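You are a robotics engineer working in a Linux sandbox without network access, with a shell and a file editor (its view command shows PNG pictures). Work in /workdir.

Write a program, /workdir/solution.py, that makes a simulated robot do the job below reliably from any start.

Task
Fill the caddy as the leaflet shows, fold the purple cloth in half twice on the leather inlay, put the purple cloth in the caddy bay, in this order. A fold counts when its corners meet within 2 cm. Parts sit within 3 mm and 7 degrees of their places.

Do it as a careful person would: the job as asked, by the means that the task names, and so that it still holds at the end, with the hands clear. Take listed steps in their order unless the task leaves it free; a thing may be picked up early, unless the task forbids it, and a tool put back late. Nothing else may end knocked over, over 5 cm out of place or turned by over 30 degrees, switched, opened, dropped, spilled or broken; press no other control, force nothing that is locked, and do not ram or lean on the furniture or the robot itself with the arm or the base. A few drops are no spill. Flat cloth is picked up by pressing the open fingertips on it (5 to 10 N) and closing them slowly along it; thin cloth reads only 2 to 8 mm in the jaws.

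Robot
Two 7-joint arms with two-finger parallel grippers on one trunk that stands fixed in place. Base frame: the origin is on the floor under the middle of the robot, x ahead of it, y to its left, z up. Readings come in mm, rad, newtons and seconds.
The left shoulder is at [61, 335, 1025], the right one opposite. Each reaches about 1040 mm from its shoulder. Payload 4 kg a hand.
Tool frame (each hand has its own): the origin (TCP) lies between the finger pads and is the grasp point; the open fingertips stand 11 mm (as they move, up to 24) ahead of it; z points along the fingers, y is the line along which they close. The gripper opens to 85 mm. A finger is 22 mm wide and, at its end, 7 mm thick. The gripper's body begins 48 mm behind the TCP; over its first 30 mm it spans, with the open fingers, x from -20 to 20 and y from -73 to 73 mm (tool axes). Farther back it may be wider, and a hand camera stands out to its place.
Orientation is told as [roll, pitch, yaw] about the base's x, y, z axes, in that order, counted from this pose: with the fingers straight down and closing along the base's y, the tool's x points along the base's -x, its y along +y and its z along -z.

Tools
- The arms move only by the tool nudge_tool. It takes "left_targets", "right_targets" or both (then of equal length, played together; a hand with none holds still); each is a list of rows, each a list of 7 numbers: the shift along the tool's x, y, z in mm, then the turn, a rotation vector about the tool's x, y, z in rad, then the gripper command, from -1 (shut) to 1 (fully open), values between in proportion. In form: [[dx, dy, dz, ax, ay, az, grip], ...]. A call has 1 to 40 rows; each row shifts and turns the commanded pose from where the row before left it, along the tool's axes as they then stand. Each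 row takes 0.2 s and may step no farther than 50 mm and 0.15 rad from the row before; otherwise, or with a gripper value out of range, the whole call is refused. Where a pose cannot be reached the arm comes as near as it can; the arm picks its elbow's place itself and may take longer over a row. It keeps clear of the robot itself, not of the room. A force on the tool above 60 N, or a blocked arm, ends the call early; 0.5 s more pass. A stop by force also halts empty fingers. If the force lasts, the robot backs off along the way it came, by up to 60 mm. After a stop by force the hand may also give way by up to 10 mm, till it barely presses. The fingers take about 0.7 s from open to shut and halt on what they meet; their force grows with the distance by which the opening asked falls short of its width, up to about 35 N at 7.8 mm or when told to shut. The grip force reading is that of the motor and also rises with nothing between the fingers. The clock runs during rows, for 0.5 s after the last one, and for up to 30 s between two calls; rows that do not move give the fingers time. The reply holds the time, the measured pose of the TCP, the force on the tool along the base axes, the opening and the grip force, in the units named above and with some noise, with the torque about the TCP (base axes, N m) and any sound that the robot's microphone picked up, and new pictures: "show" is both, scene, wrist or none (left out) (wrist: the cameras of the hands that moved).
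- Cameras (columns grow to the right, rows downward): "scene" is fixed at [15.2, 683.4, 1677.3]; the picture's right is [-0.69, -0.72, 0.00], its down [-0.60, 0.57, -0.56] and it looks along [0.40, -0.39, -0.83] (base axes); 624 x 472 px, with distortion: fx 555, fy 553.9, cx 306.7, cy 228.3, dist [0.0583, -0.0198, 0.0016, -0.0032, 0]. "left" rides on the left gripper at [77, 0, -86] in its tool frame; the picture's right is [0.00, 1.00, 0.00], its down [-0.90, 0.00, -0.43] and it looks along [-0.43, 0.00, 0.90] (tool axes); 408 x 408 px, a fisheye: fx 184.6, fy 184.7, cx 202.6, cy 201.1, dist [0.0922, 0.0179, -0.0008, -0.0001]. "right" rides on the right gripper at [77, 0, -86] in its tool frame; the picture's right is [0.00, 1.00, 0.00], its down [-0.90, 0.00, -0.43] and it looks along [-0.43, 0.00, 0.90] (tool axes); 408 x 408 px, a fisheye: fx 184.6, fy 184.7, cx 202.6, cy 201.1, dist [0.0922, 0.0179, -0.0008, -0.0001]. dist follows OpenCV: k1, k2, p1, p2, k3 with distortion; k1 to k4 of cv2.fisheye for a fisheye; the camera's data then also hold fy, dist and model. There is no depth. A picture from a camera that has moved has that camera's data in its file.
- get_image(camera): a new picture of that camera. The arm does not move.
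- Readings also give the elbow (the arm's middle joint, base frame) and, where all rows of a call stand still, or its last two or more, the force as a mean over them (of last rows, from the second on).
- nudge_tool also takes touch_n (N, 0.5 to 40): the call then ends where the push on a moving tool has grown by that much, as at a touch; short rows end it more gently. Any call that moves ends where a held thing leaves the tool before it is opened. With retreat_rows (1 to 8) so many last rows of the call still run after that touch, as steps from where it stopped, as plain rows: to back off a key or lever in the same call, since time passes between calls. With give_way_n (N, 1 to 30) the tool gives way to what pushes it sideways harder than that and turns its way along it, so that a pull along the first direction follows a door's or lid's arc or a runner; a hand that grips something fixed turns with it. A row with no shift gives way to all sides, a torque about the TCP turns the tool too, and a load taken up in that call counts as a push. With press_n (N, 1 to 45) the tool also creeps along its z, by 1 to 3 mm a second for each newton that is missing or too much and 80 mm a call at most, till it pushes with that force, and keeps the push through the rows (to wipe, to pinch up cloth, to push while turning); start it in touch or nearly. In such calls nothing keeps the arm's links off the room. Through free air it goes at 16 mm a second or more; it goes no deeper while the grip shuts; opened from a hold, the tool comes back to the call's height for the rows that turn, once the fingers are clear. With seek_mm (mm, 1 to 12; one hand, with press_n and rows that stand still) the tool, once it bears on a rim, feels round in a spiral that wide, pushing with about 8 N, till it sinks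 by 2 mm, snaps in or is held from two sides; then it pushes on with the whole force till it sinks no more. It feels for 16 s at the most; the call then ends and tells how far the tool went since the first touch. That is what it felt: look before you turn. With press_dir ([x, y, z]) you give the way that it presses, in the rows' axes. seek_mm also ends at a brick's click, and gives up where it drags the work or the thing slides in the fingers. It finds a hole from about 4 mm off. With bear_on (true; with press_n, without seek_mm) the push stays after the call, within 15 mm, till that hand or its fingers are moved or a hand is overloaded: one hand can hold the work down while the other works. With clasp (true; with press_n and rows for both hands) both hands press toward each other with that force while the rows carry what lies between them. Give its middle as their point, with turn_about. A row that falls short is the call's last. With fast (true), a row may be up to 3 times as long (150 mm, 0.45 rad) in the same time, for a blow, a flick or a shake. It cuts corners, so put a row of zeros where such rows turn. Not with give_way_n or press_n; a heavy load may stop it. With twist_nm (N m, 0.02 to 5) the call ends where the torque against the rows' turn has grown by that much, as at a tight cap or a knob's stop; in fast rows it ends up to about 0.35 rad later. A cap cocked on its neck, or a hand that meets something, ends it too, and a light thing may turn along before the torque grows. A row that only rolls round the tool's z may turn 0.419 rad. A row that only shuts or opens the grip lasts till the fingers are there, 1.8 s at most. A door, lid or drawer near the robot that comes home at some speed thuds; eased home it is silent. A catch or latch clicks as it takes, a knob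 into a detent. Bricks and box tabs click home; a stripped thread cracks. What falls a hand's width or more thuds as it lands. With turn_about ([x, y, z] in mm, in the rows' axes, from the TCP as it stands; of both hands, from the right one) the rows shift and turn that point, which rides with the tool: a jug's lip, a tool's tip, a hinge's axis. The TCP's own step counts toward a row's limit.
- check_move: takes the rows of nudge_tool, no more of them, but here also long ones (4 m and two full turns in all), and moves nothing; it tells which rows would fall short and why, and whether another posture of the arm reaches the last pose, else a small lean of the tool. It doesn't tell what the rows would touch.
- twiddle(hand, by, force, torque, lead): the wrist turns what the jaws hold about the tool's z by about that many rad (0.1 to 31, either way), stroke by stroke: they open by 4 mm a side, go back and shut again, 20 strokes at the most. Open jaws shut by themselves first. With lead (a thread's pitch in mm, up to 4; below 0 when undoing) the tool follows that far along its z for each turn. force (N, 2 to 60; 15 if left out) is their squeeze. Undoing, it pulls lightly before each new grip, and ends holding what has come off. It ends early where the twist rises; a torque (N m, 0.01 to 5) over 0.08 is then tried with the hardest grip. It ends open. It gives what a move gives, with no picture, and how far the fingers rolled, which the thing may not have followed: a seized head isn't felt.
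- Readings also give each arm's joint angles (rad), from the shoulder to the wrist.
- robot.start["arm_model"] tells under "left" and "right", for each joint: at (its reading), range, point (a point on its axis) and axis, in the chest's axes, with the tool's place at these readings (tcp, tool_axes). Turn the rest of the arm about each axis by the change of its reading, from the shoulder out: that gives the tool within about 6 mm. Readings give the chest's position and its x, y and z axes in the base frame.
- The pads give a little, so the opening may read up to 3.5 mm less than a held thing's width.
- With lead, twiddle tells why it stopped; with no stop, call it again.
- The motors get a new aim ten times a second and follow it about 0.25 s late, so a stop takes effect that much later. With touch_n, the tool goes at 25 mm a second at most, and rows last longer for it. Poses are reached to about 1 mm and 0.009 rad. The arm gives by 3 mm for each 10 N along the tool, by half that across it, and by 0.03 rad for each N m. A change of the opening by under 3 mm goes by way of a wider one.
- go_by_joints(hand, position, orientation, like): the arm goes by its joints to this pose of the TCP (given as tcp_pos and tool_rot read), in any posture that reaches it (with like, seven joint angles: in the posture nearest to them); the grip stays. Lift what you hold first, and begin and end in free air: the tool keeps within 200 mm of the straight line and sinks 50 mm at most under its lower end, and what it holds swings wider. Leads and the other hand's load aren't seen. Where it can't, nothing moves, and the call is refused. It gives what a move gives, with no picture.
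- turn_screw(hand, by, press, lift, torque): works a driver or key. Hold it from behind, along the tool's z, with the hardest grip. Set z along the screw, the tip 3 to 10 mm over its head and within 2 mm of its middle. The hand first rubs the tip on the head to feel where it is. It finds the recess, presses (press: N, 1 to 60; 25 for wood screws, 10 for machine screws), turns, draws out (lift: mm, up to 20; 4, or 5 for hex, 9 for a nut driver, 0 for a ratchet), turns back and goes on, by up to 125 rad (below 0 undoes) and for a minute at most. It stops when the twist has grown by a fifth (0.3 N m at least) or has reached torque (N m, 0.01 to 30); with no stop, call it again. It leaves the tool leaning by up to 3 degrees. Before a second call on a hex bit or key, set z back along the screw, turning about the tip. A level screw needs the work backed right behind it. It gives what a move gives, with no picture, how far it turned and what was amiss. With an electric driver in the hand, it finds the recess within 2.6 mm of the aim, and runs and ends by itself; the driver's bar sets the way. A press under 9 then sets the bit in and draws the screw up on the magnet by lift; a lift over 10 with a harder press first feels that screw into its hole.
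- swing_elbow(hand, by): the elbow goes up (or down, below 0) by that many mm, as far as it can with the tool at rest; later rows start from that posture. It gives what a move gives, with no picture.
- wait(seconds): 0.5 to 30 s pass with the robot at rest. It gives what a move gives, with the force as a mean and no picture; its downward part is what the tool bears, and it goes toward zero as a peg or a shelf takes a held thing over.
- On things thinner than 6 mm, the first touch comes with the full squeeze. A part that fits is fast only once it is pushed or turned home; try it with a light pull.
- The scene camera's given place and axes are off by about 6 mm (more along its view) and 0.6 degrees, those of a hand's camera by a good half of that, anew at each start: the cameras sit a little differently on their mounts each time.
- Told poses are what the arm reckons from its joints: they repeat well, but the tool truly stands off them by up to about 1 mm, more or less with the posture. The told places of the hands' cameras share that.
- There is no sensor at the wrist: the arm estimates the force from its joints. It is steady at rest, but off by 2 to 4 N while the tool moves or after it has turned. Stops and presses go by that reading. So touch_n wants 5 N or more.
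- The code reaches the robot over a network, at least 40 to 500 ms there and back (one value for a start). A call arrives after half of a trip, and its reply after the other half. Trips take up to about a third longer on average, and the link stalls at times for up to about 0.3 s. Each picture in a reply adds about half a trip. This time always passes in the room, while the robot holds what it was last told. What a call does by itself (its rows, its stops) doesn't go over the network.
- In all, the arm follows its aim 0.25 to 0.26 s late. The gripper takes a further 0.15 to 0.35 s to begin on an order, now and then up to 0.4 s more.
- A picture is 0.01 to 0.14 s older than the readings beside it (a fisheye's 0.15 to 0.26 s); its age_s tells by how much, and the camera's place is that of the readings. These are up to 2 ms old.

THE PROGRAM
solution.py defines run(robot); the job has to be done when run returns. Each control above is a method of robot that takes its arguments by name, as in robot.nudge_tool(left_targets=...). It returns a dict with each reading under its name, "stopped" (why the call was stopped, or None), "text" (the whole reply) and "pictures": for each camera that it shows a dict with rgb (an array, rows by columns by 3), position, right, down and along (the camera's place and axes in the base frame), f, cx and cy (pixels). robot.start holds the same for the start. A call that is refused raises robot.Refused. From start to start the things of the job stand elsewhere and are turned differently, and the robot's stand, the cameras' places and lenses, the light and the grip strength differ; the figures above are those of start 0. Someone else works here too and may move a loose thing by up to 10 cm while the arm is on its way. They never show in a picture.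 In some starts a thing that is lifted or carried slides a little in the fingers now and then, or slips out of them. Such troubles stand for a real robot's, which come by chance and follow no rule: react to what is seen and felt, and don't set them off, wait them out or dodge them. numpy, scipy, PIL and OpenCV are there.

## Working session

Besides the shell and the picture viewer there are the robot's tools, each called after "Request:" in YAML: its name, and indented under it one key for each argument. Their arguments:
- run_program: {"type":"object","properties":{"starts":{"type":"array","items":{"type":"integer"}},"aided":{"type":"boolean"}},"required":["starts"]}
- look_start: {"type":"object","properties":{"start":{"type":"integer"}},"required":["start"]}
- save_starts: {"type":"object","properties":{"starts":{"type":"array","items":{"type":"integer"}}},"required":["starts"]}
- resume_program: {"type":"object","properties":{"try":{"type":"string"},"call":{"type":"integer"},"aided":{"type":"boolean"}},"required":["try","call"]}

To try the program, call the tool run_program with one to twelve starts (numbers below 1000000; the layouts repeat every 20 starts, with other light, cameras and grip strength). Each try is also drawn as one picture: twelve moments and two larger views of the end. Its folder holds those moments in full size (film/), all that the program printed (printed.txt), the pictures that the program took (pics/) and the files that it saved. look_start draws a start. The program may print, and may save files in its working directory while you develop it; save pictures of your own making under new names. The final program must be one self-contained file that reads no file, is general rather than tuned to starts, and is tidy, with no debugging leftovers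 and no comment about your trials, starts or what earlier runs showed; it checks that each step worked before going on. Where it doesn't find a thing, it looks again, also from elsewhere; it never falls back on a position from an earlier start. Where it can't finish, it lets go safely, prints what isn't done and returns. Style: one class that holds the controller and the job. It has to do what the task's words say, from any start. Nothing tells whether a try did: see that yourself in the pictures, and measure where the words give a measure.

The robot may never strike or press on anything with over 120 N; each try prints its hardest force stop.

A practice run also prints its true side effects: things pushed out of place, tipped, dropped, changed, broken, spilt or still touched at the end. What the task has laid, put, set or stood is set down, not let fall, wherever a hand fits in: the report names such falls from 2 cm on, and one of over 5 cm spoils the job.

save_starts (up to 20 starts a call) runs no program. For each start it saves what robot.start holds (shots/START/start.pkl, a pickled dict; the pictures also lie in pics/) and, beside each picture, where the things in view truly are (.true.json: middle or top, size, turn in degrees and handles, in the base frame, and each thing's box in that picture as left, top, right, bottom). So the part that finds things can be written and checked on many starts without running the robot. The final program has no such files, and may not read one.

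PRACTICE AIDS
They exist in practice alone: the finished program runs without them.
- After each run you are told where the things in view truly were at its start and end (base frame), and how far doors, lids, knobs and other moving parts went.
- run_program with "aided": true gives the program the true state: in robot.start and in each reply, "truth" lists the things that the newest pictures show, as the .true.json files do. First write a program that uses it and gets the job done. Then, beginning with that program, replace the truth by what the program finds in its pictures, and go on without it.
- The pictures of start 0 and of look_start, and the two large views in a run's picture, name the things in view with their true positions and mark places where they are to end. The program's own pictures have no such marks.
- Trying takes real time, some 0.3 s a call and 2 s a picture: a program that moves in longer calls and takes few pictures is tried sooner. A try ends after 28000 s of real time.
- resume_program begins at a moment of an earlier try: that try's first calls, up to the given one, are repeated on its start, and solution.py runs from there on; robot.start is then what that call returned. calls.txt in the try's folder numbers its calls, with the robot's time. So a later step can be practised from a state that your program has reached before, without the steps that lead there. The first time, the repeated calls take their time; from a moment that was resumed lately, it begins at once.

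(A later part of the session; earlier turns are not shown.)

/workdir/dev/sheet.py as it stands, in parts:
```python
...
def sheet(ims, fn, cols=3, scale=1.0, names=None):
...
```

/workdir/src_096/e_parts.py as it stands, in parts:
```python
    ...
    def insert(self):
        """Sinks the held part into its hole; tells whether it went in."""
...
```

Request:
run_program:
  starts: [700,701,702,703,704,705,706,707,708,709,710,711]

```text
start 700: the program ran to its end; ended at 499 s after 243 calls; force stops 0; side effects: none; picture: runs/097_start700/film.png
truly, at the start (base frame, mm): silver dip jar middle [591.0, 197.0, 766.0], turned -43.0 degrees; polish bottle middle [341.0, 130.0, 780.0], turned 1.0 degrees; rinse bottle middle [510.0, 53.0, 781.0], turned 138.0 degrees; rouge stick middle [397.0, 204.0, 770.0], turned 56.0 degrees; swab tube middle [470.0, -26.0, 776.0], turned 62.0 degrees; wax stick middle [513.0, 115.0, 771.0], turned 102.0 degrees; dusting brush middle [567.0, 41.0, 780.0], turned 160.0 degrees; purple cloth middle [505.0, 229.0, 740.0], its own corners [[379.0, 363.0, 741.0], [370.0, 113.0, 741.0], [622.0, 102.0, 741.0], [630.0, 350.0, 742.0]], 100% lying open; leather inlay top [520.0, 280.0, 740.0], turned -90.0 degrees; caddy bay top [459.0, 570.0, 745.0], turned -90.0 degrees; caddy middle [515.0, 570.0, 754.0], turned -90.0 degrees
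truly, at the end (base frame, mm): silver dip jar middle [639.0, 630.0, 770.0], turned -46.0 degrees; polish bottle middle [641.0, 566.0, 785.0], turned -46.0 degrees; rinse bottle middle [641.0, 508.0, 782.0], turned 142.0 degrees; rouge stick middle [581.0, 635.0, 774.0], turned 47.0 degrees; swab tube middle [581.0, 588.0, 777.0], turned 39.0 degrees; wax stick middle [580.0, 543.0, 775.0], turned 119.0 degrees; dusting brush middle [580.0, 501.0, 781.0], turned -138.0 degrees; purple cloth middle [447.0, 567.0, 754.0], its own corners [[405.0, 631.0, 753.0], [395.0, 619.0, 746.0], [398.0, 626.0, 747.0], [395.0, 628.0, 748.0]], 24% lying open; leather inlay top [520.0, 280.0, 740.0], turned -90.0 degrees; caddy bay top [459.0, 570.0, 745.0], turned -90.0 degrees; caddy middle [515.0, 570.0, 754.0], turned -90.0 degrees
The caddy is filled and the folded cloth lies in its bay.

start 701: the program ran to its end; ended at 517 s after 229 calls; force stops 0; side effects: none; picture: runs/097_start701/film.png
truly, at the start (base frame, mm): silver dip jar middle [315.0, 94.0, 765.0], turned -146.0 degrees; polish bottle middle [469.0, 126.0, 781.0], turned 57.0 degrees; rinse bottle middle [457.0, -129.0, 777.0], turned 115.0 degrees; rouge stick middle [281.0, -82.0, 773.0], turned -134.0 degrees; swab tube middle [557.0, -22.0, 776.0], turned 141.0 degrees; wax stick middle [341.0, -49.0, 774.0], turned -45.0 degrees; dusting brush middle [375.0, -237.0, 776.0], turned 149.0 degrees; purple cloth middle [422.0, 228.0, 740.0], its own corners [[294.0, 359.0, 741.0], [289.0, 110.0, 740.0], [542.0, 103.0, 741.0], [546.0, 352.0, 742.0]], 100% lying open; leather inlay top [420.0, 230.0, 740.0], turned -90.0 degrees; caddy bay top [359.0, 520.0, 745.0], turned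 -90.0 degrees; caddy middle [415.0, 520.0, 754.0], turned -90.0 degrees; grey goods tray middle [415.0, -44.0, 745.0], turned -90.0 degrees; silver care set leaflet middle [764.0, 305.0, 873.0], turned -85.0 degrees
truly, at the end (base frame, mm): silver dip jar middle [540.0, 580.0, 770.0], turned -151.0 degrees; polish bottle middle [541.0, 517.0, 785.0], turned 0.0 degrees; rinse bottle middle [542.0, 458.0, 782.0], turned 111.0 degrees; rouge stick middle [482.0, 585.0, 774.0], turned -136.0 degrees; swab tube middle [481.0, 537.0, 777.0], turned 113.0 degrees; wax stick middle [481.0, 492.0, 775.0], turned -15.0 degrees; dusting brush middle [480.0, 450.0, 781.0], turned 122.0 degrees; purple cloth middle [368.0, 516.0, 751.0], its own corners [[298.0, 572.0, 748.0], [319.0, 573.0, 746.0], [316.0, 575.0, 747.0], [315.0, 578.0, 748.0]], 27% lying open; leather inlay top [420.0, 230.0, 740.0], turned -90.0 degrees; caddy bay top [359.0, 520.0, 745.0], turned -90.0 degrees; caddy middle [415.0, 520.0, 754.0], turned -90.0 degrees
The caddy is filled and the folded cloth lies in its bay.

start 702: the program ran to its end; ended at 527 s after 239 calls; force stops 0; side effects: none; picture: runs/097_start702/film.png
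truly, at the start (base frame, mm): silver dip jar middle [406.0, -4.0, 766.0], turned -179.0 degrees; polish bottle middle [634.0, -130.0, 784.0], turned 123.0 degrees; rinse bottle middle [362.0, -277.0, 777.0], turned 143.0 degrees; rouge stick middle [362.0, -182.0, 773.0], turned -162.0 degrees; swab tube middle [667.0, 4.0, 772.0], turned -151.0 degrees; wax stick middle [500.0, -293.0, 770.0], turned -147.0 degrees; dusting brush middle [396.0, -104.0, 780.0], turned 11.0 degrees; purple cloth middle [503.0, 75.0, 740.0], its own corners [[376.0, 207.0, 741.0], [369.0, -42.0, 741.0], [622.0, -51.0, 741.0], [628.0, 198.0, 742.0]], 100% lying open; leather inlay top [520.0, 130.0, 740.0], turned -90.0 degrees; caddy bay top [459.0, 420.0, 745.0], turned -90.0 degrees; caddy middle [515.0, 420.0, 754.0], turned -90.0 degrees; grey goods tray middle [498.0, -147.0, 745.0], turned -91.0 degrees; silver care set leaflet middle [831.0, 212.0, 873.0], turned -83.0 degrees
truly, at the end (base frame, mm): silver dip jar middle [639.0, 481.0, 770.0], turned 179.0 degrees; polish bottle middle [642.0, 417.0, 785.0], turned 81.0 degrees; rinse bottle middle [642.0, 358.0, 782.0], turned 150.0 degrees; rouge stick middle [581.0, 486.0, 774.0], turned -101.0 degrees; swab tube middle [581.0, 439.0, 777.0], turned 159.0 degrees; wax stick middle [581.0, 393.0, 775.0], turned -71.0 degrees; dusting brush middle [580.0, 351.0, 781.0], turned 81.0 degrees; purple cloth middle [455.0, 413.0, 753.0], its own corners [[405.0, 479.0, 750.0], [404.0, 468.0, 746.0], [405.0, 470.0, 746.0], [405.0, 480.0, 746.0]], 25% lying open; leather inlay top [520.0, 130.0, 740.0], turned -90.0 degrees; caddy bay top [459.0, 420.0, 745.0], turned -90.0 degrees; caddy middle [515.0, 420.0, 754.0],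 turned -90.0 degrees
The caddy is filled and the folded cloth lies in its bay.

start 703: the program ran to its end; ended at 531 s after 239 calls; force stops 0; side effects: none; picture: runs/097_start703/film.png
truly, at the start (base frame, mm): silver dip jar middle [530.0, -230.0, 765.0], turned -24.0 degrees; polish bottle middle [646.0, 100.0, 780.0], turned -132.0 degrees; rinse bottle middle [759.0, 2.0, 777.0], turned 112.0 degrees; rouge stick middle [450.0, -200.0, 769.0], turned 121.0 degrees; swab tube middle [333.0, 19.0, 772.0], turned 111.0 degrees; wax stick middle [527.0, -58.0, 774.0], turned 104.0 degrees; dusting brush middle [646.0, -16.0, 780.0], turned -81.0 degrees; purple cloth middle [522.0, 228.0, 740.0], its own corners [[394.0, 359.0, 741.0], [389.0, 110.0, 741.0], [642.0, 103.0, 740.0], [646.0, 352.0, 742.0]], 100% lying open; leather inlay top [520.0, 230.0, 740.0], turned -90.0 degrees; caddy bay top [459.0, 520.0, 745.0], turned -90.0 degrees; caddy middle [515.0, 520.0, 754.0], turned -90.0 degrees; grey goods tray middle [515.0, -45.0, 745.0], turned -90.0 degrees; silver care set leaflet middle [869.0, 289.0, 873.0], turned -104.0 degrees
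truly, at the end (base frame, mm): silver dip jar middle [639.0, 579.0, 770.0], turned -25.0 degrees; polish bottle middle [640.0, 518.0, 785.0], turned 162.0 degrees; rinse bottle middle [641.0, 457.0, 782.0], turned 60.0 degrees; rouge stick middle [580.0, 586.0, 774.0], turned 141.0 degrees; swab tube middle [582.0, 537.0, 777.0], turned 77.0 degrees; wax stick middle [581.0, 493.0, 775.0], turned 131.0 degrees; dusting brush middle [580.0, 451.0, 781.0], turned -8.0 degrees; purple cloth middle [457.0, 513.0, 752.0], its own corners [[402.0, 577.0, 749.0], [407.0, 570.0, 746.0], [417.0, 574.0, 747.0], [406.0, 577.0, 746.0]], 25% lying open; leather inlay top [520.0, 230.0, 740.0], turned -90.0 degrees; caddy bay top [459.0, 520.0, 745.0], turned -90.0 degrees; caddy middle [515.0, 520.0, 754.0], turned -90.0 degrees
The caddy is filled and the folded cloth lies in its bay.

start 704: the program ran to its end; ended at 492 s after 246 calls; force stops 0; side effects: none; picture: runs/097_start704/film.png
truly, at the start (base frame, mm): silver dip jar middle [395.0, 97.0, 765.0], turned 7.0 degrees; polish bottle middle [562.0, -178.0, 780.0], turned -68.0 degrees; rinse bottle middle [558.0, 99.0, 778.0], turned 170.0 degrees; rouge stick middle [392.0, 12.0, 773.0], turned -128.0 degrees; swab tube middle [639.0, 164.0, 773.0], turned -56.0 degrees; wax stick middle [427.0, -41.0, 774.0], turned -137.0 degrees; dusting brush middle [484.0, 7.0, 780.0], turned -77.0 degrees; purple cloth middle [546.0, 206.0, 740.0], its own corners [[385.0, 292.0, 741.0], [456.0, 53.0, 741.0], [698.0, 122.0, 741.0], [627.0, 361.0, 742.0]], 100% lying open; leather inlay top [520.0, 230.0, 740.0], turned -90.0 degrees; caddy bay top [459.0, 520.0, 745.0], turned -90.0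 degrees; caddy middle [515.0, 520.0, 754.0], turned -90.0 degrees; grey goods tray middle [492.0, -39.0, 745.0], turned -90.0 degrees
truly, at the end (base frame, mm): silver dip jar middle [638.0, 579.0, 770.0], turned 6.0 degrees; polish bottle middle [642.0, 516.0, 785.0], turned -125.0 degrees; rinse bottle middle [642.0, 458.0, 782.0], turned 178.0 degrees; rouge stick middle [582.0, 585.0, 774.0], turned -118.0 degrees; swab tube middle [582.0, 538.0, 777.0], turned -109.0 degrees; wax stick middle [582.0, 493.0, 775.0], turned -133.0 degrees; dusting brush middle [580.0, 451.0, 781.0], turned 4.0 degrees; purple cloth middle [462.0, 512.0, 752.0], its own corners [[401.0, 574.0, 749.0], [414.0, 571.0, 746.0], [418.0, 573.0, 746.0], [408.0, 576.0, 746.0]], 25% lying open; leather inlay top [520.0, 230.0, 740.0], turned -90.0 degrees; caddy bay top [459.0, 520.0, 745.0], turned -90.0 degrees; caddy middle [515.0, 520.0, 754.0], turned -90.0 degrees
The caddy is filled and the folded cloth lies in its bay.

start 705: the program ran to its end; ended at 512 s after 253 calls; force stops 0; side effects: none; picture: runs/097_start705/film.png
truly, at the start (base frame, mm): silver dip jar middle [776.0, -57.0, 765.0], turned -7.0 degrees; polish bottle middle [453.0, -70.0, 784.0], turned -68.0 degrees; rinse bottle middle [548.0, -197.0, 777.0], turned -88.0 degrees; rouge stick middle [370.0, -169.0, 769.0], turned -134.0 degrees; swab tube middle [388.0, -38.0, 772.0], turned -109.0 degrees; wax stick middle [645.0, -82.0, 774.0], turned 52.0 degrees; dusting brush middle [716.0, 122.0, 776.0], turned -76.0 degrees; purple cloth middle [580.0, 127.0, 740.0], its own corners [[445.0, 251.0, 741.0], [454.0, 1.0, 741.0], [706.0, 8.0, 741.0], [697.0, 257.0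, 742.0]], 100% lying open; leather inlay top [570.0, 180.0, 740.0], turned -90.0 degrees; caddy bay top [508.0, 470.0, 745.0], turned -90.0 degrees; grey goods tray middle [565.0, -95.0, 745.0], turned -90.0 degrees; caddy middle [565.0, 470.0, 754.0], turned -90.0 degrees; silver care set leaflet middle [887.0, 261.0, 873.0], turned -83.0 degrees
truly, at the end (base frame, mm): silver dip jar middle [688.0, 530.0, 770.0], turned 54.0 degrees; polish bottle middle [692.0, 467.0, 785.0], turned -115.0 degrees; rinse bottle middle [691.0, 408.0, 782.0], turned -109.0 degrees; rouge stick middle [632.0, 536.0, 774.0], turned -115.0 degrees; swab tube middle [632.0, 488.0, 777.0], turned -151.0 degrees; wax stick middle [630.0, 443.0, 775.0], turned 54.0 degrees; dusting brush middle [630.0, 402.0, 781.0], turned -5.0 degrees; purple cloth middle [512.0, 462.0, 753.0], its own corners [[459.0, 530.0, 750.0], [471.0, 515.0, 746.0], [471.0, 523.0, 746.0], [464.0, 530.0, 746.0]], 25% lying open; leather inlay top [570.0, 180.0, 740.0], turned -90.0 degrees; caddy bay top [508.0, 470.0, 745.0], turned -90.0 degrees; caddy middle [565.0, 470.0, 754.0], turned -90.0 degrees
The caddy is filled and the folded cloth lies in its bay.

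start 706: the program ran to its end; ended at 531 s after 251 calls; force stops 0; side effects: none; picture: runs/097_start706/film.png
truly, at the start (base frame, mm): silver dip jar middle [429.0, 116.0, 765.0], turned -97.0 degrees; polish bottle middle [512.0, -31.0, 784.0], turned -177.0 degrees; rinse bottle middle [608.0, -1.0, 781.0], turned 150.0 degrees; rouge stick middle [414.0, 27.0, 773.0], turned -170.0 degrees; swab tube middle [375.0, -144.0, 772.0], turned -132.0 degrees; wax stick middle [362.0, -48.0, 774.0], turned 126.0 degrees; dusting brush middle [469.0, 27.0, 780.0], turned 104.0 degrees; purple cloth middle [472.0, 252.0, 740.0], its own corners [[353.0, 390.0, 741.0], [333.0, 142.0, 741.0], [584.0, 118.0, 741.0], [604.0, 367.0, 742.0]], 100% lying open; leather inlay top [470.0, 280.0, 740.0], turned -90.0 degrees; caddy bay top [408.0, 570.0, 745.0], turned -90.0 degrees; caddy middle [465.0, 570.0, 754.0], turned -90.0 degrees
truly, at the end (base frame, mm): silver dip jar middle [588.0, 630.0, 770.0], turned -98.0 degrees; polish bottle middle [591.0, 568.0, 785.0], turned 141.0 degrees; rinse bottle middle [592.0, 508.0, 782.0], turned 157.0 degrees; rouge stick middle [532.0, 636.0, 774.0], turned -178.0 degrees; swab tube middle [530.0, 589.0, 777.0], turned -165.0 degrees; wax stick middle [530.0, 544.0, 775.0], turned 157.0 degrees; dusting brush middle [531.0, 501.0, 781.0], turned 175.0 degrees; purple cloth middle [374.0, 559.0, 756.0], its own corners [[349.0, 626.0, 748.0], [330.0, 525.0, 748.0], [329.0, 622.0, 746.0], [329.0, 617.0, 747.0]], 22% lying open; leather inlay top [470.0, 280.0, 740.0], turned -90.0 degrees; caddy bay top [408.0, 570.0, 745.0], turned -90.0 degrees; caddy middle [465.0, 570.0, 754.0], turned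 -90.0 degrees
The caddy is filled and the folded cloth lies in its bay.

start 707: the program ran to its end; ended at 576 s after 268 calls; force stops 0; side effects: none; picture: runs/097_start707/film.png
truly, at the start (base frame, mm): silver dip jar middle [546.0, 80.0, 765.0], turned 39.0 degrees; polish bottle middle [414.0, -145.0, 780.0], turned 62.0 degrees; rinse bottle middle [444.0, -1.0, 781.0], turned -11.0 degrees; rouge stick middle [530.0, -163.0, 769.0], turned -5.0 degrees; swab tube middle [344.0, 130.0, 772.0], turned -26.0 degrees; wax stick middle [320.0, -91.0, 770.0], turned -119.0 degrees; dusting brush middle [717.0, 20.0, 776.0], turned 35.0 degrees; purple cloth middle [583.0, 235.0, 740.0], its own corners [[432.0, 338.0, 741.0], [476.0, 93.0, 741.0], [725.0, 135.0, 741.0], [681.0, 380.0, 742.0]], 100% lying open; leather inlay top [520.0, 230.0, 740.0], turned -90.0 degrees; caddy bay top [459.0, 520.0, 745.0], turned -90.0 degrees; caddy middle [515.0, 520.0, 754.0], turned -90.0 degrees; grey goods tray middle [515.0, -45.0, 745.0], turned -90.0 degrees
truly, at the end (base frame, mm): silver dip jar middle [639.0, 581.0, 770.0], turned 46.0 degrees; polish bottle middle [641.0, 517.0, 785.0], turned 13.0 degrees; rinse bottle middle [641.0, 458.0, 782.0], turned -18.0 degrees; rouge stick middle [581.0, 586.0, 774.0], turned 22.0 degrees; swab tube middle [581.0, 538.0, 777.0], turned -58.0 degrees; wax stick middle [582.0, 493.0, 775.0], turned -88.0 degrees; dusting brush middle [580.0, 451.0, 781.0], turned 118.0 degrees; purple cloth middle [462.0, 513.0, 752.0], its own corners [[403.0, 576.0, 749.0], [412.0, 569.0, 746.0], [413.0, 573.0, 746.0], [407.0, 577.0, 746.0]], 26% lying open; leather inlay top [520.0, 230.0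, 740.0], turned -90.0 degrees; caddy bay top [459.0, 520.0, 745.0], turned -90.0 degrees; caddy middle [515.0, 520.0, 754.0], turned -90.0 degrees
The caddy is filled and the folded cloth lies in its bay.

start 708: the program ran to its end; ended at 531 s after 245 calls; force stops 0; side effects: none; picture: runs/097_start708/film.png
truly, at the start (base frame, mm): silver dip jar middle [445.0, -189.0, 765.0], turned 156.0 degrees; polish bottle middle [399.0, 60.0, 780.0], turned 91.0 degrees; rinse bottle middle [267.0, 188.0, 777.0], turned -26.0 degrees; rouge stick middle [385.0, -64.0, 773.0], turned 25.0 degrees; swab tube middle [504.0, 142.0, 773.0], turned 110.0 degrees; wax stick middle [447.0, -73.0, 774.0], turned -45.0 degrees; dusting brush middle [490.0, -64.0, 780.0], turned 142.0 degrees; purple cloth middle [421.0, 229.0, 740.0], its own corners [[294.0, 359.0, 741.0], [289.0, 110.0, 741.0], [542.0, 103.0, 741.0], [546.0, 352.0, 742.0]], 100% lying open; leather inlay top [420.0, 230.0, 740.0], turned -90.0 degrees; caddy bay top [358.0, 520.0, 745.0], turned -90.0 degrees; grey goods tray middle [415.0, -45.0, 745.0], turned -90.0 degrees; caddy middle [415.0, 520.0, 754.0], turned -90.0 degrees
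truly, at the end (base frame, mm): silver dip jar middle [539.0, 580.0, 770.0], turned 162.0 degrees; polish bottle middle [541.0, 518.0, 785.0], turned 46.0 degrees; rinse bottle middle [541.0, 458.0, 782.0], turned -21.0 degrees; rouge stick middle [481.0, 587.0, 774.0], turned 32.0 degrees; swab tube middle [480.0, 538.0, 777.0], turned 69.0 degrees; wax stick middle [481.0, 493.0, 775.0], turned -53.0 degrees; dusting brush middle [482.0, 451.0, 781.0], turned 125.0 degrees; purple cloth middle [346.0, 512.0, 752.0], its own corners [[302.0, 578.0, 748.0], [271.0, 539.0, 746.0], [294.0, 573.0, 746.0], [295.0, 572.0, 747.0]], 26% lying open; leather inlay top [420.0, 230.0, 740.0], turned -90.0 degrees; caddy bay top [358.0, 520.0, 745.0], turned -90.0 degrees; caddy middle [415.0, 520.0, 754.0], turned -90.0 degrees
The caddy is filled and the folded cloth lies in its bay.

start 709: the program ran to its end; ended at 542 s after 276 calls; force stops 0; side effects: none; picture: runs/097_start709/film.png
truly, at the start (base frame, mm): silver dip jar middle [430.0, 55.0, 766.0], turned -124.0 degrees; polish bottle middle [585.0, 36.0, 780.0], turned -55.0 degrees; rinse bottle middle [410.0, -277.0, 777.0], turned 171.0 degrees; rouge stick middle [334.0, -119.0, 773.0], turned -28.0 degrees; swab tube middle [242.0, -19.0, 772.0], turned -53.0 degrees; wax stick middle [475.0, -51.0, 774.0], turned 131.0 degrees; dusting brush middle [242.0, -161.0, 776.0], turned -127.0 degrees; purple cloth middle [394.0, 142.0, 740.0], its own corners [[275.0, 281.0, 741.0], [255.0, 32.0, 741.0], [506.0, 10.0, 741.0], [526.0, 258.0, 742.0]], 100% lying open; leather inlay top [420.0, 180.0, 740.0], turned -90.0 degrees; caddy bay top [359.0, 470.0, 745.0], turned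 -90.0 degrees; grey goods tray middle [415.0, -95.0, 745.0], turned -90.0 degrees; caddy middle [415.0, 470.0, 754.0], turned -90.0 degrees; silver care set leaflet middle [738.0, 163.0, 873.0], turned -87.0 degrees
truly, at the end (base frame, mm): silver dip jar middle [539.0, 530.0, 770.0], turned -125.0 degrees; polish bottle middle [542.0, 467.0, 785.0], turned -131.0 degrees; rinse bottle middle [541.0, 409.0, 782.0], turned 140.0 degrees; rouge stick middle [481.0, 536.0, 774.0], turned -18.0 degrees; swab tube middle [481.0, 488.0, 777.0], turned -66.0 degrees; wax stick middle [481.0, 442.0, 775.0], turned 173.0 degrees; dusting brush middle [480.0, 401.0, 781.0], turned -33.0 degrees; purple cloth middle [358.0, 464.0, 750.0], its own corners [[309.0, 527.0, 749.0], [293.0, 516.0, 746.0], [308.0, 527.0, 746.0], [308.0, 528.0, 747.0]], 26% lying open; leather inlay top [420.0, 180.0, 740.0], turned -90.0 degrees; caddy bay top [359.0, 470.0, 745.0], turned -90.0 degrees; caddy middle [415.0, 470.0, 754.0], turned -90.0 degrees
Looking again: the rinse bottle is not in the fingers.
The caddy is filled and the folded cloth lies in its bay.

start 710: the program ran to its end; ended at 502 s after 234 calls; force stops 0; side effects: none; picture: runs/097_start710/film.png
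truly, at the start (base frame, mm): silver dip jar middle [321.0, -196.0, 765.0], turned 103.0 degrees; polish bottle middle [481.0, 4.0, 781.0], turned -25.0 degrees; rinse bottle middle [420.0, -127.0, 781.0], turned -12.0 degrees; rouge stick middle [607.0, 28.0, 770.0], turned 55.0 degrees; swab tube middle [591.0, -105.0, 776.0], turned 128.0 degrees; wax stick middle [678.0, -4.0, 770.0], turned 111.0 degrees; dusting brush middle [503.0, -149.0, 780.0], turned 77.0 degrees; purple cloth middle [580.0, 118.0, 740.0], its own corners [[426.0, 217.0, 741.0], [477.0, -27.0, 741.0], [725.0, 22.0, 741.0], [674.0, 266.0, 742.0]], 100% lying open; leather inlay top [520.0, 130.0, 740.0], turned -90.0 degrees; caddy bay top [458.0, 420.0, 745.0], turned -90.0 degrees; caddy middle [515.0, 420.0, 754.0], turned -90.0 degrees; grey goods tray middle [515.0, -145.0, 745.0], turned -90.0 degrees; silver care set leaflet middle [855.0, 158.0, 873.0], turned -88.0 degrees
truly, at the end (base frame, mm): silver dip jar middle [639.0, 480.0, 770.0], turned 106.0 degrees; polish bottle middle [641.0, 417.0, 785.0], turned -69.0 degrees; rinse bottle middle [641.0, 359.0, 782.0], turned -17.0 degrees; rouge stick middle [581.0, 486.0, 774.0], turned 56.0 degrees; swab tube middle [582.0, 439.0, 777.0], turned 82.0 degrees; wax stick middle [581.0, 392.0, 775.0], turned 101.0 degrees; dusting brush middle [580.0, 352.0, 781.0], turned 157.0 degrees; purple cloth middle [467.0, 414.0, 756.0], its own corners [[430.0, 474.0, 749.0], [411.0, 455.0, 746.0], [431.0, 483.0, 748.0], [428.0, 473.0, 748.0]], 21% lying open; leather inlay top [520.0, 130.0, 740.0], turned -90.0 degrees; caddy bay top [458.0, 420.0, 745.0], turned -90.0 degrees; caddy middle [515.0, 420.0, 754.0], turned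 -90.0 degrees
The caddy is filled and the folded cloth lies in its bay.

start 711: the program ran to its end; ended at 501 s after 246 calls; force stops 0; side effects: none; picture: runs/097_start711/film.png
truly, at the start (base frame, mm): silver dip jar middle [406.0, -244.0, 765.0], turned 44.0 degrees; polish bottle middle [510.0, -1.0, 781.0], turned 64.0 degrees; rinse bottle middle [758.0, -111.0, 777.0], turned 111.0 degrees; rouge stick middle [654.0, 27.0, 769.0], turned 37.0 degrees; swab tube middle [457.0, -152.0, 776.0], turned -178.0 degrees; wax stick middle [318.0, -88.0, 770.0], turned 23.0 degrees; dusting brush middle [612.0, -152.0, 780.0], turned -75.0 degrees; purple cloth middle [494.0, 92.0, 740.0], its own corners [[373.0, 228.0, 741.0], [357.0, -21.0, 741.0], [609.0, -39.0, 741.0], [624.0, 209.0, 742.0]], 100% lying open; leather inlay top [520.0, 130.0, 740.0], turned -90.0 degrees; caddy bay top [458.0, 420.0, 745.0], turned -90.0 degrees; caddy middle [515.0, 420.0, 754.0], turned -90.0 degrees; grey goods tray middle [515.0, -145.0, 745.0], turned -90.0 degrees; silver care set leaflet middle [855.0, 161.0, 873.0], turned -93.0 degrees
truly, at the end (base frame, mm): silver dip jar middle [640.0, 480.0, 770.0], turned 42.0 degrees; polish bottle middle [641.0, 417.0, 785.0], turned 18.0 degrees; rinse bottle middle [641.0, 358.0, 782.0], turned 161.0 degrees; rouge stick middle [581.0, 487.0, 774.0], turned 36.0 degrees; swab tube middle [581.0, 438.0, 777.0], turned 154.0 degrees; wax stick middle [581.0, 394.0, 775.0], turned 58.0 degrees; dusting brush middle [580.0, 352.0, 781.0], turned -107.0 degrees; purple cloth middle [452.0, 414.0, 753.0], its own corners [[402.0, 478.0, 749.0], [406.0, 472.0, 746.0], [413.0, 475.0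, 747.0], [414.0, 478.0, 747.0]], 22% lying open; leather inlay top [520.0, 130.0, 740.0], turned -90.0 degrees; caddy bay top [458.0, 420.0, 745.0], turned -90.0 degrees; caddy middle [515.0, 420.0, 754.0], turned -90.0 degrees
The caddy is filled and the folded cloth lies in its bay.
```

```bash
cd /workdir && ls runs/097_start706 runs/097_start706/film; ls runs/097_start706/pics | tail -24; tail -32 runs/097_start706/calls.txt | cut -c1-200; cat dev/lastpics.py dev/sheet.py
```

```text
runs/097_start706:
calls.txt
film
film.png
pics
printed.txt
solution.py

runs/097_start706/film:
00_0s.png
01_30s.png
02_56s.png
03_88s.png
04_113s.png
05_142s.png
06_171s.png
07_213s.png
08_271s.png
09_337s.png
10_428s.png
11_531s.png
212_left.json
212_left.png
217_left.json
217_left.png
217_right.json
217_right.png
220_left.json
220_left.png
220_right.json
220_right.png
233_left.json
233_left.png
241_left.json
241_left.png
260_left.json
260_left.png
262_left.json
262_left.png
264_left.json
264_left.png
290_left.json
290_left.png
292_left.json
292_left.png
220 454.3 s nudge_tool
221 457.3 s nudge_tool
222 458.1 s nudge_tool
223 462.0 s nudge_tool
224 462.8 s nudge_tool
225 464.8 s nudge_tool
226 465.8 s nudge_tool
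227 466.8 s nudge_tool
228 467.9 s nudge_tool
229 475.0 s nudge_tool
230 476.4 s nudge_tool
231 478.6 s nudge_tool
232 481.2 s nudge_tool
233 483.1 s nudge_tool
234 484.6 s nudge_tool
235 486.4 s nudge_tool
236 488.9 s nudge_tool
237 490.5 s nudge_tool
238 492.0 s nudge_tool
239 494.1 s nudge_tool
240 496.7 s nudge_tool
241 498.5 s nudge_tool
242 500.6 s nudge_tool
243 506.1 s nudge_tool
244 509.7 s nudge_tool
245 521.4 s nudge_tool
246 523.0 s nudge_tool
247 526.3 s nudge_tool
248 527.1 s nudge_tool
249 528.6 s nudge_tool
250 529.5 s nudge_tool
251 530.5 s nudge_tool
# lastpics.py run k -> for each start of the run the last look at the cloth on the inlay and in the bay
import sys,glob,json,cv2,numpy as np,os
sys.path.insert(0,'/workdir/dev')
from sheet import sheet
from PIL import Image
ims=[];names=[]
for run in sorted(glob.glob('/workdir/runs/%s_*'%sys.argv[1])):
    if len(sys.argv)>2 and run[-3:] not in sys.argv[2:]: continue
    P=[]
    for f in sorted(glob.glob(run+'/pics/*_left.json')):
        d=json.load(open(f)); P.append((f,d))
    L=[(f,d) for f,d in P if abs(d['position'][2]-900)<25 and d['along'][2]<-0.97] if 0 else P
    for f,d in L[-6:]:
        im=np.array(Image.open(f[:-4]+'png').convert('RGB'))[40:260,90:320]; ims.append(im); names.append(run[-3:]+' '+os.path.basename(f)[:3])
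sheet(ims,'/workdir/v/a.png',6,1.1,names)
import sys, pickle, cv2, numpy as np
def sheet(ims, fn, cols=3, scale=1.0, names=None):
    out=[]
    for i,im in enumerate(ims):
        im=np.ascontiguousarray(im)
        if scale!=1: im=cv2.resize(im,None,fx=scale,fy=scale,interpolation=cv2.INTER_CUBIC if scale>1 else cv2.INTER_AREA)
        else: im=im.copy()
        if names: cv2.putText(im,str(names[i]),(4,16),0,0.55,(255,255,0),2)
        out.append(im)
    H=max(o.shape[0] for o in out); W=max(o.shape[1] for o in out)
    out=[np.pad(o,((0,H-o.shape[0]),(0,W-o.shape[1]),(0,0))) for o in out]
    while len(out)%cols: out.append(np.zeros_like(out[0]))
    cv2.imwrite(fn,np.vstack([np.hstack(out[i:i+cols]) for i in range(0,len(out),cols)])[...,::-1])
if __name__=='__main__':
    L=pickle.load(open(sys.argv[1],'rb'))
    cols=int(sys.argv[2]); sc=float(sys.argv[3]); pats=sys.argv[4:]
    ims=[];names=[]
    for n,r in L:
        if pats and not any(p in n for p in pats): continue
        for c,p in r['pictures'].items(): ims.append(p['rgb']); names.append(n)
    sheet(ims,'/workdir/v/a.png',cols,sc,names)
```

```bash
cd /workdir && cat > dev/lastpics.py <<'P'
# lastpics.py run [starts] -> for each start the look at the cloth on the inlay and in the bay
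import sys,glob,json,cv2,numpy as np,os
sys.path.insert(0,'/workdir/dev')
from sheet import sheet
from PIL import Image
ims=[];names=[]
for run in sorted(glob.glob('/workdir/runs/%s_*'%sys.argv[1])):
    if len(sys.argv)>2 and run[-3:] not in sys.argv[2:]: continue
    F=sorted(glob.glob(run+'/pics/*_left.png'))
    for f in (F[-5],F[-1]):
        im=np.array(Image.open(f).convert('RGB'))[50:240,100:300]; ims.append(im); names.append(run[-3:]+' '+os.path.basename(f)[:3])
sheet(ims,'/workdir/v/a.png',6,1.25,names)
P
python dev/lastpics.py 097
```

```text
(no output)
```

View /workdir/v/a.png

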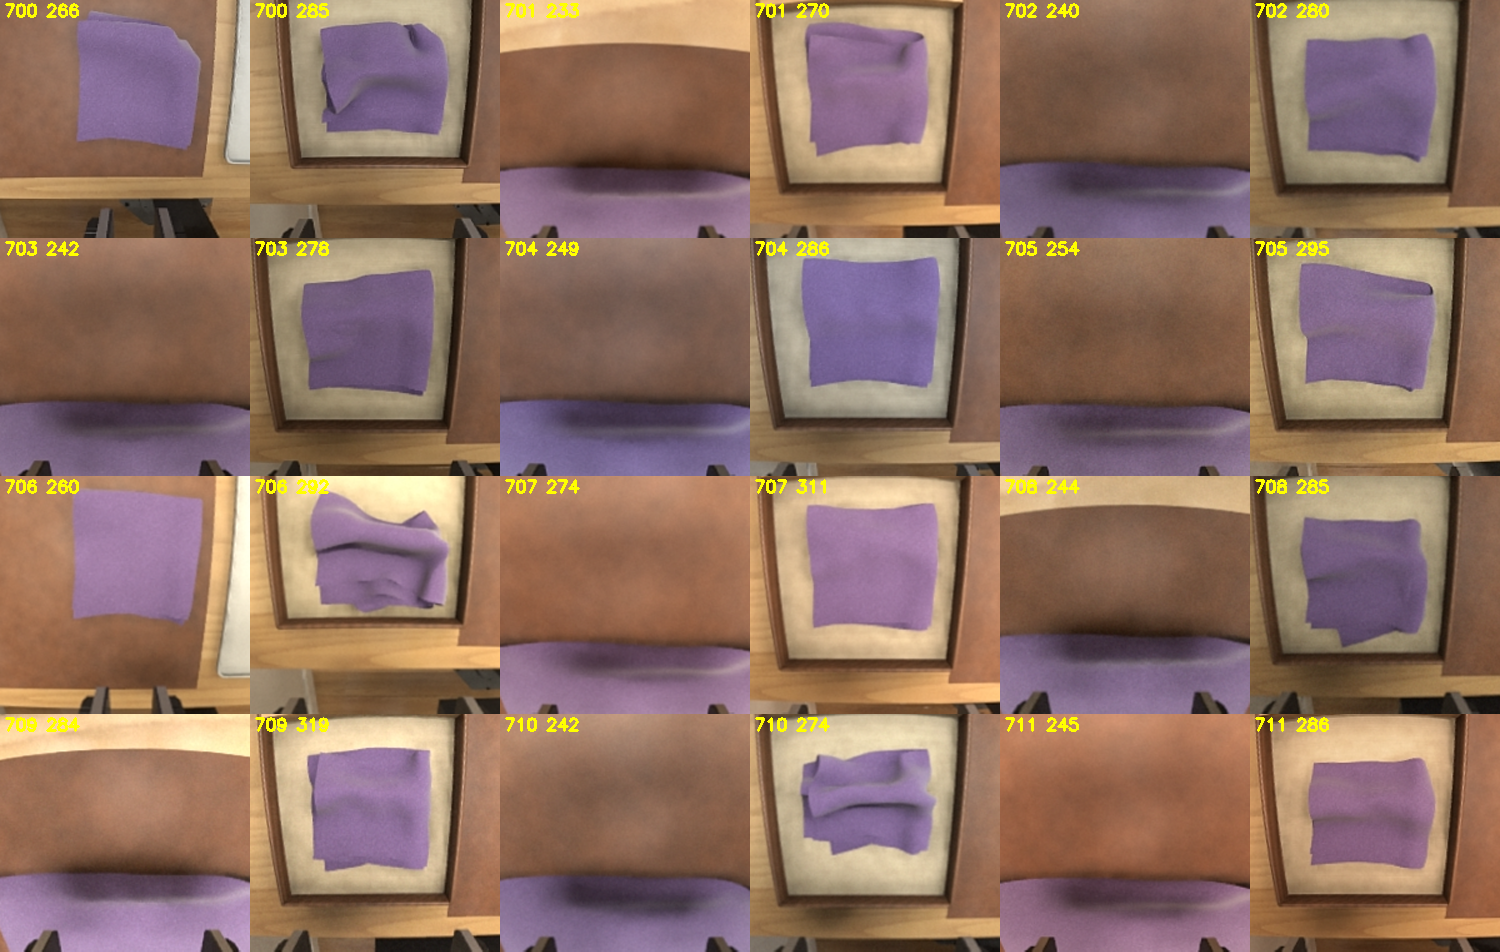

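```bash
cd /workdir && for f in m18 m19 m20 m21 m22 m23 m24 m25 m27 m28 m29 m30; do echo "## $f $(stat -c %y dev/$f.py | cut -c6-16)"; cut -c1-230 dev/$f.py | head -24; done
```

```text
## m18 12-23 17:47
def main(j):
    j.look_at_cloth(); fold=FOLDS[0]
    pick,grips=j.plan_pinch(fold); j.hover(fold,pick,grips); obstacles=j.obstacles(None)
    say(j.reply['left_elbow'],j.reply['right_elbow'])
    for change in product((0,30,60),(0,-30),(0,-8,8)):
        lay = j.lay_spots(fold, abs(grips['left'].across), change)
        paths = j.grip_paths(grips, np.vstack([pick, j.lift_spots(pick, lay)[1:], lay[1:]]))
        rows,_=j.rows(paths,150,.4)
        t=j.robot.check_move(**{hand + '_targets': rows[hand] for hand in paths})['text']
        say(change,lay[0],[round(hand_clearance(path, 24, obstacles).min()) for path in paths.values()],len(rows['left']),t[:260].replace('\n',' '))
## m19 12-23 18:06
def main(j):
    h='left'; way=cloth_axis(j.cloth,0); m=np.r_[j.cloth.corners.mean(0)[:2],TABLE_Z+3]; e=toward(way)
    def show(tag):
        j.move({h:[j.aim[h]]},show='wrist'); C=tcorners(); D=(C-m)@yawed(way)
        say(tag,j.robot.n,'bottom c3',D[3,:2].round(),'c2',D[2,:2].round(),'top-bottom L',(D[3]-D[0]).round(),'R',(D[2]-D[1]).round())
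    def pose(x,z,W): return np.r_[tips_at(m+x*e+z*UP,[way,0,0],W),W]
    j.travel(h,pose(0,60,80)); show('start')
    for x,W,F,d in ((0,80,3,12),(0,80,6,12),(0,80,6,-12),(25,80,6,12),(25,80,6,-12),(-25,80,6,12),(-25,80,6,-12),(0,80,2,18),(0,80,12,-18)):
        j.move({h:[pose(x,2,W)]},step=15,rest=1); a=j.aim[h]
        j.move({h:[a]*6+[a+np.r_[e*s,0,0,0] for s in np.linspace(0,d,7)]},rest=2,press_n=F); show('  down')
        j.lift_hands([h],40); show('x %d W %d F %d d %d'%(x,W,F,d))
## m20 12-23 18:17
def main(j):
    h='left'
    def show(tag,m,way):
        j.move({h:[j.aim[h]]},show='wrist'); C=tcorners(); D=(C-m)@yawed(way)
        say(tag,j.robot.n,'bottom c3',D[3,:2].round(),'c2',D[2,:2].round(),'top-bottom L',(D[3]-D[0]).round(),'R',(D[2]-D[1]).round())
    for inside,W,F,d,roll in ((3,20,3,36,1.5),(3,20,8,36,-1),(3,20,8,36,4),(3,20,15,36,1.5)):
        way=cloth_axis(j.cloth,0); m=np.r_[j.cloth.corners.mean(0)[:2],TABLE_Z+1]; e=toward(way)
        B=(j.cloth.border-m)@yawed(way); edge=B[(abs(B[:,1])<12)&(B[:,0]<0),0].mean(); far=B[(abs(B[:,1])<12)&(B[:,0]>0),0].mean()
        say('edge %.1f crease %.1f'%(edge,far))
        def pose(z,w): return np.r_[tips_at(m+(edge+inside+w/2)*e+z*UP,[way-90,0,roll],w),w]
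        j.travel(h,pose(40,W)); show('start',m,way)
        j.move({h:[pose(3,W)]},step=15,rest=1); j.settle({h:pose(3,W)[:6]}); a=j.aim[h]
        j.move({h:[a]*6},press_n=F); show('  pressed',m,way); a=j.aim[h]
        j.move({h:[np.r_[a+np.r_[e*s/2,0,0,0],W+s] for s in np.linspace(0,d,10)]},rest=4,press_n=F); show('  down w%.1f'%j.width(h),m,way)
        j.lift_hands([h],30); show('inside %.1f W %d F %d d %d'%(inside,W,F,d),m,way)
        j.look_at_cloth(m)
## m21 12-23 18:20
D,FS,W,IN_L,IN_R,LEAN_L,LEAN_R,FP=12,15,52,18,16,10,5,9
def spread_top(j,d,F,inside=3,W=20,roll=1.5):
    h='left'; way=cloth_axis(j.cloth,0); m=np.r_[j.cloth.corners.mean(0)[:2],TABLE_Z+1]; e=toward(way)
    B=(j.cloth.border-m)@yawed(way); edge=B[(abs(B[:,1])<12)&(B[:,0]<0),0].mean()
    def pose(z,w): return np.r_[tips_at(m+(edge+inside+w/2)*e+z*UP,[way-90,0,roll],w),w]
    j.travel(h,pose(40,W))
    j.move({h:[pose(3,W)]},step=15,rest=1); j.settle({h:pose(3,W)[:6]}); a=j.aim[h]
    j.move({h:[a]*7+[np.r_[a+np.r_[e*s/2,0,0,0],W+s] for s in np.linspace(0,d,int(d/4)+1)]},rest=4,press_n=F)
    j.lift_hands([h],30); j.look(); j.look_at_cloth(m)
def main(j):
    if D: spread_top(j,D,FS)
    fold=FOLDS[1]._replace(openings=(W,W),insets=(IN_L,IN_R))
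    def show(tag):
        j.move({h:[j.aim[h]] for h in HANDS},show='wrist')
        C=tcorners()[[0,3,2,1]]; D=(C-ftips(j)['right']*[1,1,0]-[0,0,740])@yawed(azimuth(ftips(j)['left']-ftips(j)['right'])-90)
        say('  ',tag,j.robot.n,'w',j.width('left'),j.width('right'),'c0321 along',D[:,0].round().astype(int),'across',D[:,1].round().astype(int),'z',D[:,2].astype(int),'spread %.0f'%spread(C))
    pick,grips=j.plan_pinch(fold); j.hover(fold,pick,grips); lay=j.plan_lay(fold,pick,grips); show('start')
    G={h:g._replace(lean=l) for (h,g),l in zip(grips.items(),(LEAN_L,LEAN_R))}
    G={h:j.grip_poses(h,G[h],pick,W)[0] for h in HANDS}
    j.move({h:[g] for h,g in G.items()},step=15,rest=1); j.settle(G)
    j.rub(dict.fromkeys(HANDS,0),FP); show('pinch')
    pick,half=j.pinched_line(fold,ftips(j))
    G={'left':Grip(half-0.5,1,LEAN_L),'right':Grip(0.5-half,1,max(LEAN_R,10))}
    j.move(j.grip_paths(G,j.lift_spots(pick,lay)),step=15,rest=2); show('hang')
## m22 12-23 19:10
AIM,SH,W,IN_L,IN_R,FP,LEAN=1.3,1,44,12,2,9,{"left":10,"right":0}
def pinch_points(cloth,fold):
    corners = cloth.corners[(cloth.corners @ toward(cloth_axis(cloth, fold.start[2]) + 90)).argsort()]
    side=corners[:2][(corners[:2]@toward(fold.start[2])).argsort()]
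    axes=yawed(azimuth(side[1]-side[0])-AIM); middle=side.mean(0)+SH*axes[:,0]+62*axes[:,1]
    border = (cloth.border - middle) @ axes
    across = border[abs(border[:, 0]) < 22, 1]
    return {hand: middle + (across[s * across > 0].mean() - s * inset) * axes[:, 1] for hand, s, inset in zip(HANDS, (1, -1), fold.insets)}
def main(j):
    fold=FOLDS[1]._replace(openings=(W,W),insets=(IN_L,IN_R))
    def show(tag):
        j.move({h:[j.aim[h]] for h in HANDS},show='wrist')
        C=tcorners()[[0,3,2,1]]; D=(C-ftips(j)['right']*[1,1,0]-[0,0,740])@yawed(azimuth(ftips(j)['left']-ftips(j)['right'])-90)
        say('  ',tag,j.robot.n,'w',j.width('left'),j.width('right'),'c0321 along',D[:,0].round().astype(int),'across',D[:,1].round().astype(int),'z',D[:,2].astype(int),'spread %.0f'%spread(C))
    pick,G=j.plan_pinch(fold); j.hover(fold,pick,G); lay=j.plan_lay(fold,pick,G); show('start')
    P={h:j.grip_poses(h,G[h]._replace(lean=LEAN[h]),pick,W)[0] for h in HANDS}
    j.move({h:[g] for h,g in P.items()},step=15,rest=1); j.settle(P)
    RUB0(j,dict.fromkeys(HANDS,0),FP); show('pinch')
    pick,half=j.pinched_line(fold,ftips(j))
    G={h:g._replace(across=np.sign(g.across)*(half-0.5)) for h,g in G.items()}
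    j.move(j.grip_paths(G,j.lift_spots(pick,lay)),step=15,rest=2); show('hang')
    j.move(j.grip_paths(G,lay[1:]),step=15); show('laid')
    j.set_jaws(HANDS,24)
    slant = np.sin(np.radians(lay[-1, 4])) * toward(lay[-1, 3])
## m23 12-23 19:01
AIM,SH,W,IN_L,IN_R,FP,LEAN=1.3,1,44,12,-3,9,{"left":10,"right":0}
def pinch_points(cloth,fold):
    corners = cloth.corners[(cloth.corners @ toward(cloth_axis(cloth, fold.start[2]) + 90)).argsort()]
    side=corners[:2][(corners[:2]@toward(fold.start[2])).argsort()]
    axes=yawed(azimuth(side[1]-side[0])-AIM); middle=side.mean(0)+SH*axes[:,0]+62*axes[:,1]
    border = (cloth.border - middle) @ axes
    across = border[abs(border[:, 0]) < 22, 1]
    return {hand: middle + (across[s * across > 0].mean() - s * inset) * axes[:, 1] for hand, s, inset in zip(HANDS, (1, -1), fold.insets)}
def main(j):
    fold=FOLDS[1]._replace(openings=(W,W),insets=(IN_L,IN_R))
    def show(tag):
        j.move({h:[j.aim[h]] for h in HANDS},show='wrist')
        C=tcorners()[[0,3,2,1]]; D=(C-ftips(j)['right']*[1,1,0]-[0,0,740])@yawed(azimuth(ftips(j)['left']-ftips(j)['right'])-90)
        say('  ',tag,j.robot.n,'w',j.width('left'),j.width('right'),'c0321 along',D[:,0].round().astype(int),'across',D[:,1].round().astype(int),'z',D[:,2].astype(int),'spread %.0f'%spread(C))
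    pick,G=j.plan_pinch(fold); j.hover(fold,pick,G); lay=j.plan_lay(fold,pick,G); show('start')
    P={h:j.grip_poses(h,G[h]._replace(lean=LEAN[h]),pick,W)[0] for h in HANDS}
    j.move({h:[g] for h,g in P.items()},step=15,rest=1); j.settle(P)
    RUB0(j,dict.fromkeys(HANDS,0),FP); show('pinch')
    for k in range(3):
        if j.width('right')>0.7: break
        inward=np.r_[toward(pick[3]+90),0,0,0]
        pose=j.pose('right'); tip=ftips(j)['right']; tip[2]=TABLE_Z+4
        a=tips_at(tip,pose[3:],0); b=tips_at(tip,pose[3:],22)
        j.move({'right':[a]},step=5); j.move({'right':[np.r_[b,22]]},rest=3); show('open')
## m24 12-23 19:20
def main(j):
    if j.cloth is None: j.look_at_cloth()
    if j.cloth.area>45000: j.fold_cloth(FOLDS[0])
    j.fold_cloth(FOLDS[1])
## m25 12-23 19:33
V={0:(1,44,-4.5),1:(1,19,-4.5),2:(1,19,-4.5),3:(0,19,-5),4:(1,44,-4.5),5:(1,19,-3),6:(1,44,-3),7:(1,19,-6),9:(1,44,-4.5),10:(1,19,-4.5),11:(0,19,-5)}
def main(j):
    v=V[layout()]; say('VARIANT',layout(),v)
    P=FOLDS[0].pinches; P['left']=P['left']._replace(rolls=bool(v[0]))
    P=FOLDS[1].pinches; P['right']=P['right']._replace(opening=v[1],inset=v[2])
    j.work()
## m27 12-23 20:50
def lay(self, fold, grips, lay):
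    two=fold.cameras>0
    pick, half = self.pinched_line(fold, self.fingertips())
    grips = {hand: grip._replace(across=np.sign(grip.across) * (half - 0.5)) for hand, grip in grips.items()}
    self.move(self.grip_paths(grips, self.lift_spots(pick, lay)), step=15, rest=2); hp(self,'hang')
    self.move(self.grip_paths(grips, lay[1:]), step=15)
    if not two: hp(self,'laid')
    self.set_jaws(HANDS, 24)
    slant = max(0.77,np.sin(np.radians(lay[-1, 4]))) * toward(lay[-1, 3])
    for ahead, up in ((32, 25), (52, 70)):
        spot = lay[-1] + [*(ahead * slant + up * UP), 0, -up * lay[-1, 4] / 250]
        self.leave({hand: poses[0] for hand, poses in self.grip_paths(grips, spot).items()}, step=12)
def carry_cloth(self, ahead, aside):
    heading = self.aim['left'][3]
    heading += wrap(self.caddy[3] - heading, 90)
    bay = np.r_[placed(self.caddy, [*BAY_MIDDLE, -HOLE_DEPTH]),heading]
    path = [tips_at(placed(bay, [ahead, aside+a, z]), [heading, 0, 0]) for a,z in ((-58,125),(-58,85),(-54,62),(4,18),(0,11))]
    cp(self,'c0'); self.lift_hands(['left'], 130)
    self.go('left', path[0], step=20, rest=2)
    self.go('left', *path[1:3], step=12); cp(self,'c62')
    self.go('left', *path[3:], step=10); cp(self,'cdown')
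    self.spread_out()
CaddyJob.carry_cloth=carry_cloth; CaddyJob.lay=lay
def scaled(f,W):
## m28 12-23 21:11
def main(j):
    watch(); j.work()
## m29 12-23 21:35
def variant():
    f='/workdir/dev/queue.txt'; L=open(f).read().strip().split('\n'); open(f,'w').write('\n'.join(L[1:])+'\n'); return L[0]
def main(j):
    v=variant(); W,ins,lean,force=eval(v); say('VARIANT',v)
    fold=FOLDS[0]._replace(opening=W,insets=(ins,ins))
    pick,grips=j.plan_pinch(fold); grips={h:g._replace(lean=lean) for h,g in grips.items()}
    goals={h:j.grip_poses(h,g,pick,W)[0] for h,g in grips.items()}
    j.move({h:[np.r_[raised(g,30),W]] for h,g in goals.items()},rest=3)
    j.move({h:[g] for h,g in goals.items()},step=15,rest=1); j.settle(goals); C0=tcorners()
    RUB0(j,dict.fromkeys(HANDS,0),force); pk(j,'pinched')
    print(v,'w',j.width('left'),j.width('right'),'moved',((tcorners()-C0)@yawed(pick[3]))[:,:2].round().astype(int).tolist(),'z',[round(ftips(j)[h][2]-740,1) for h in HANDS])
## m30 12-23 21:55
def main(j):
    global FOLDS
    ins,sh=variant()
    FOLDS=(FOLDS[0]._replace(insets=(ins,ins),shift=sh,skew=0,leeway=9),FOLDS[1])
    watch(); j.work()
```

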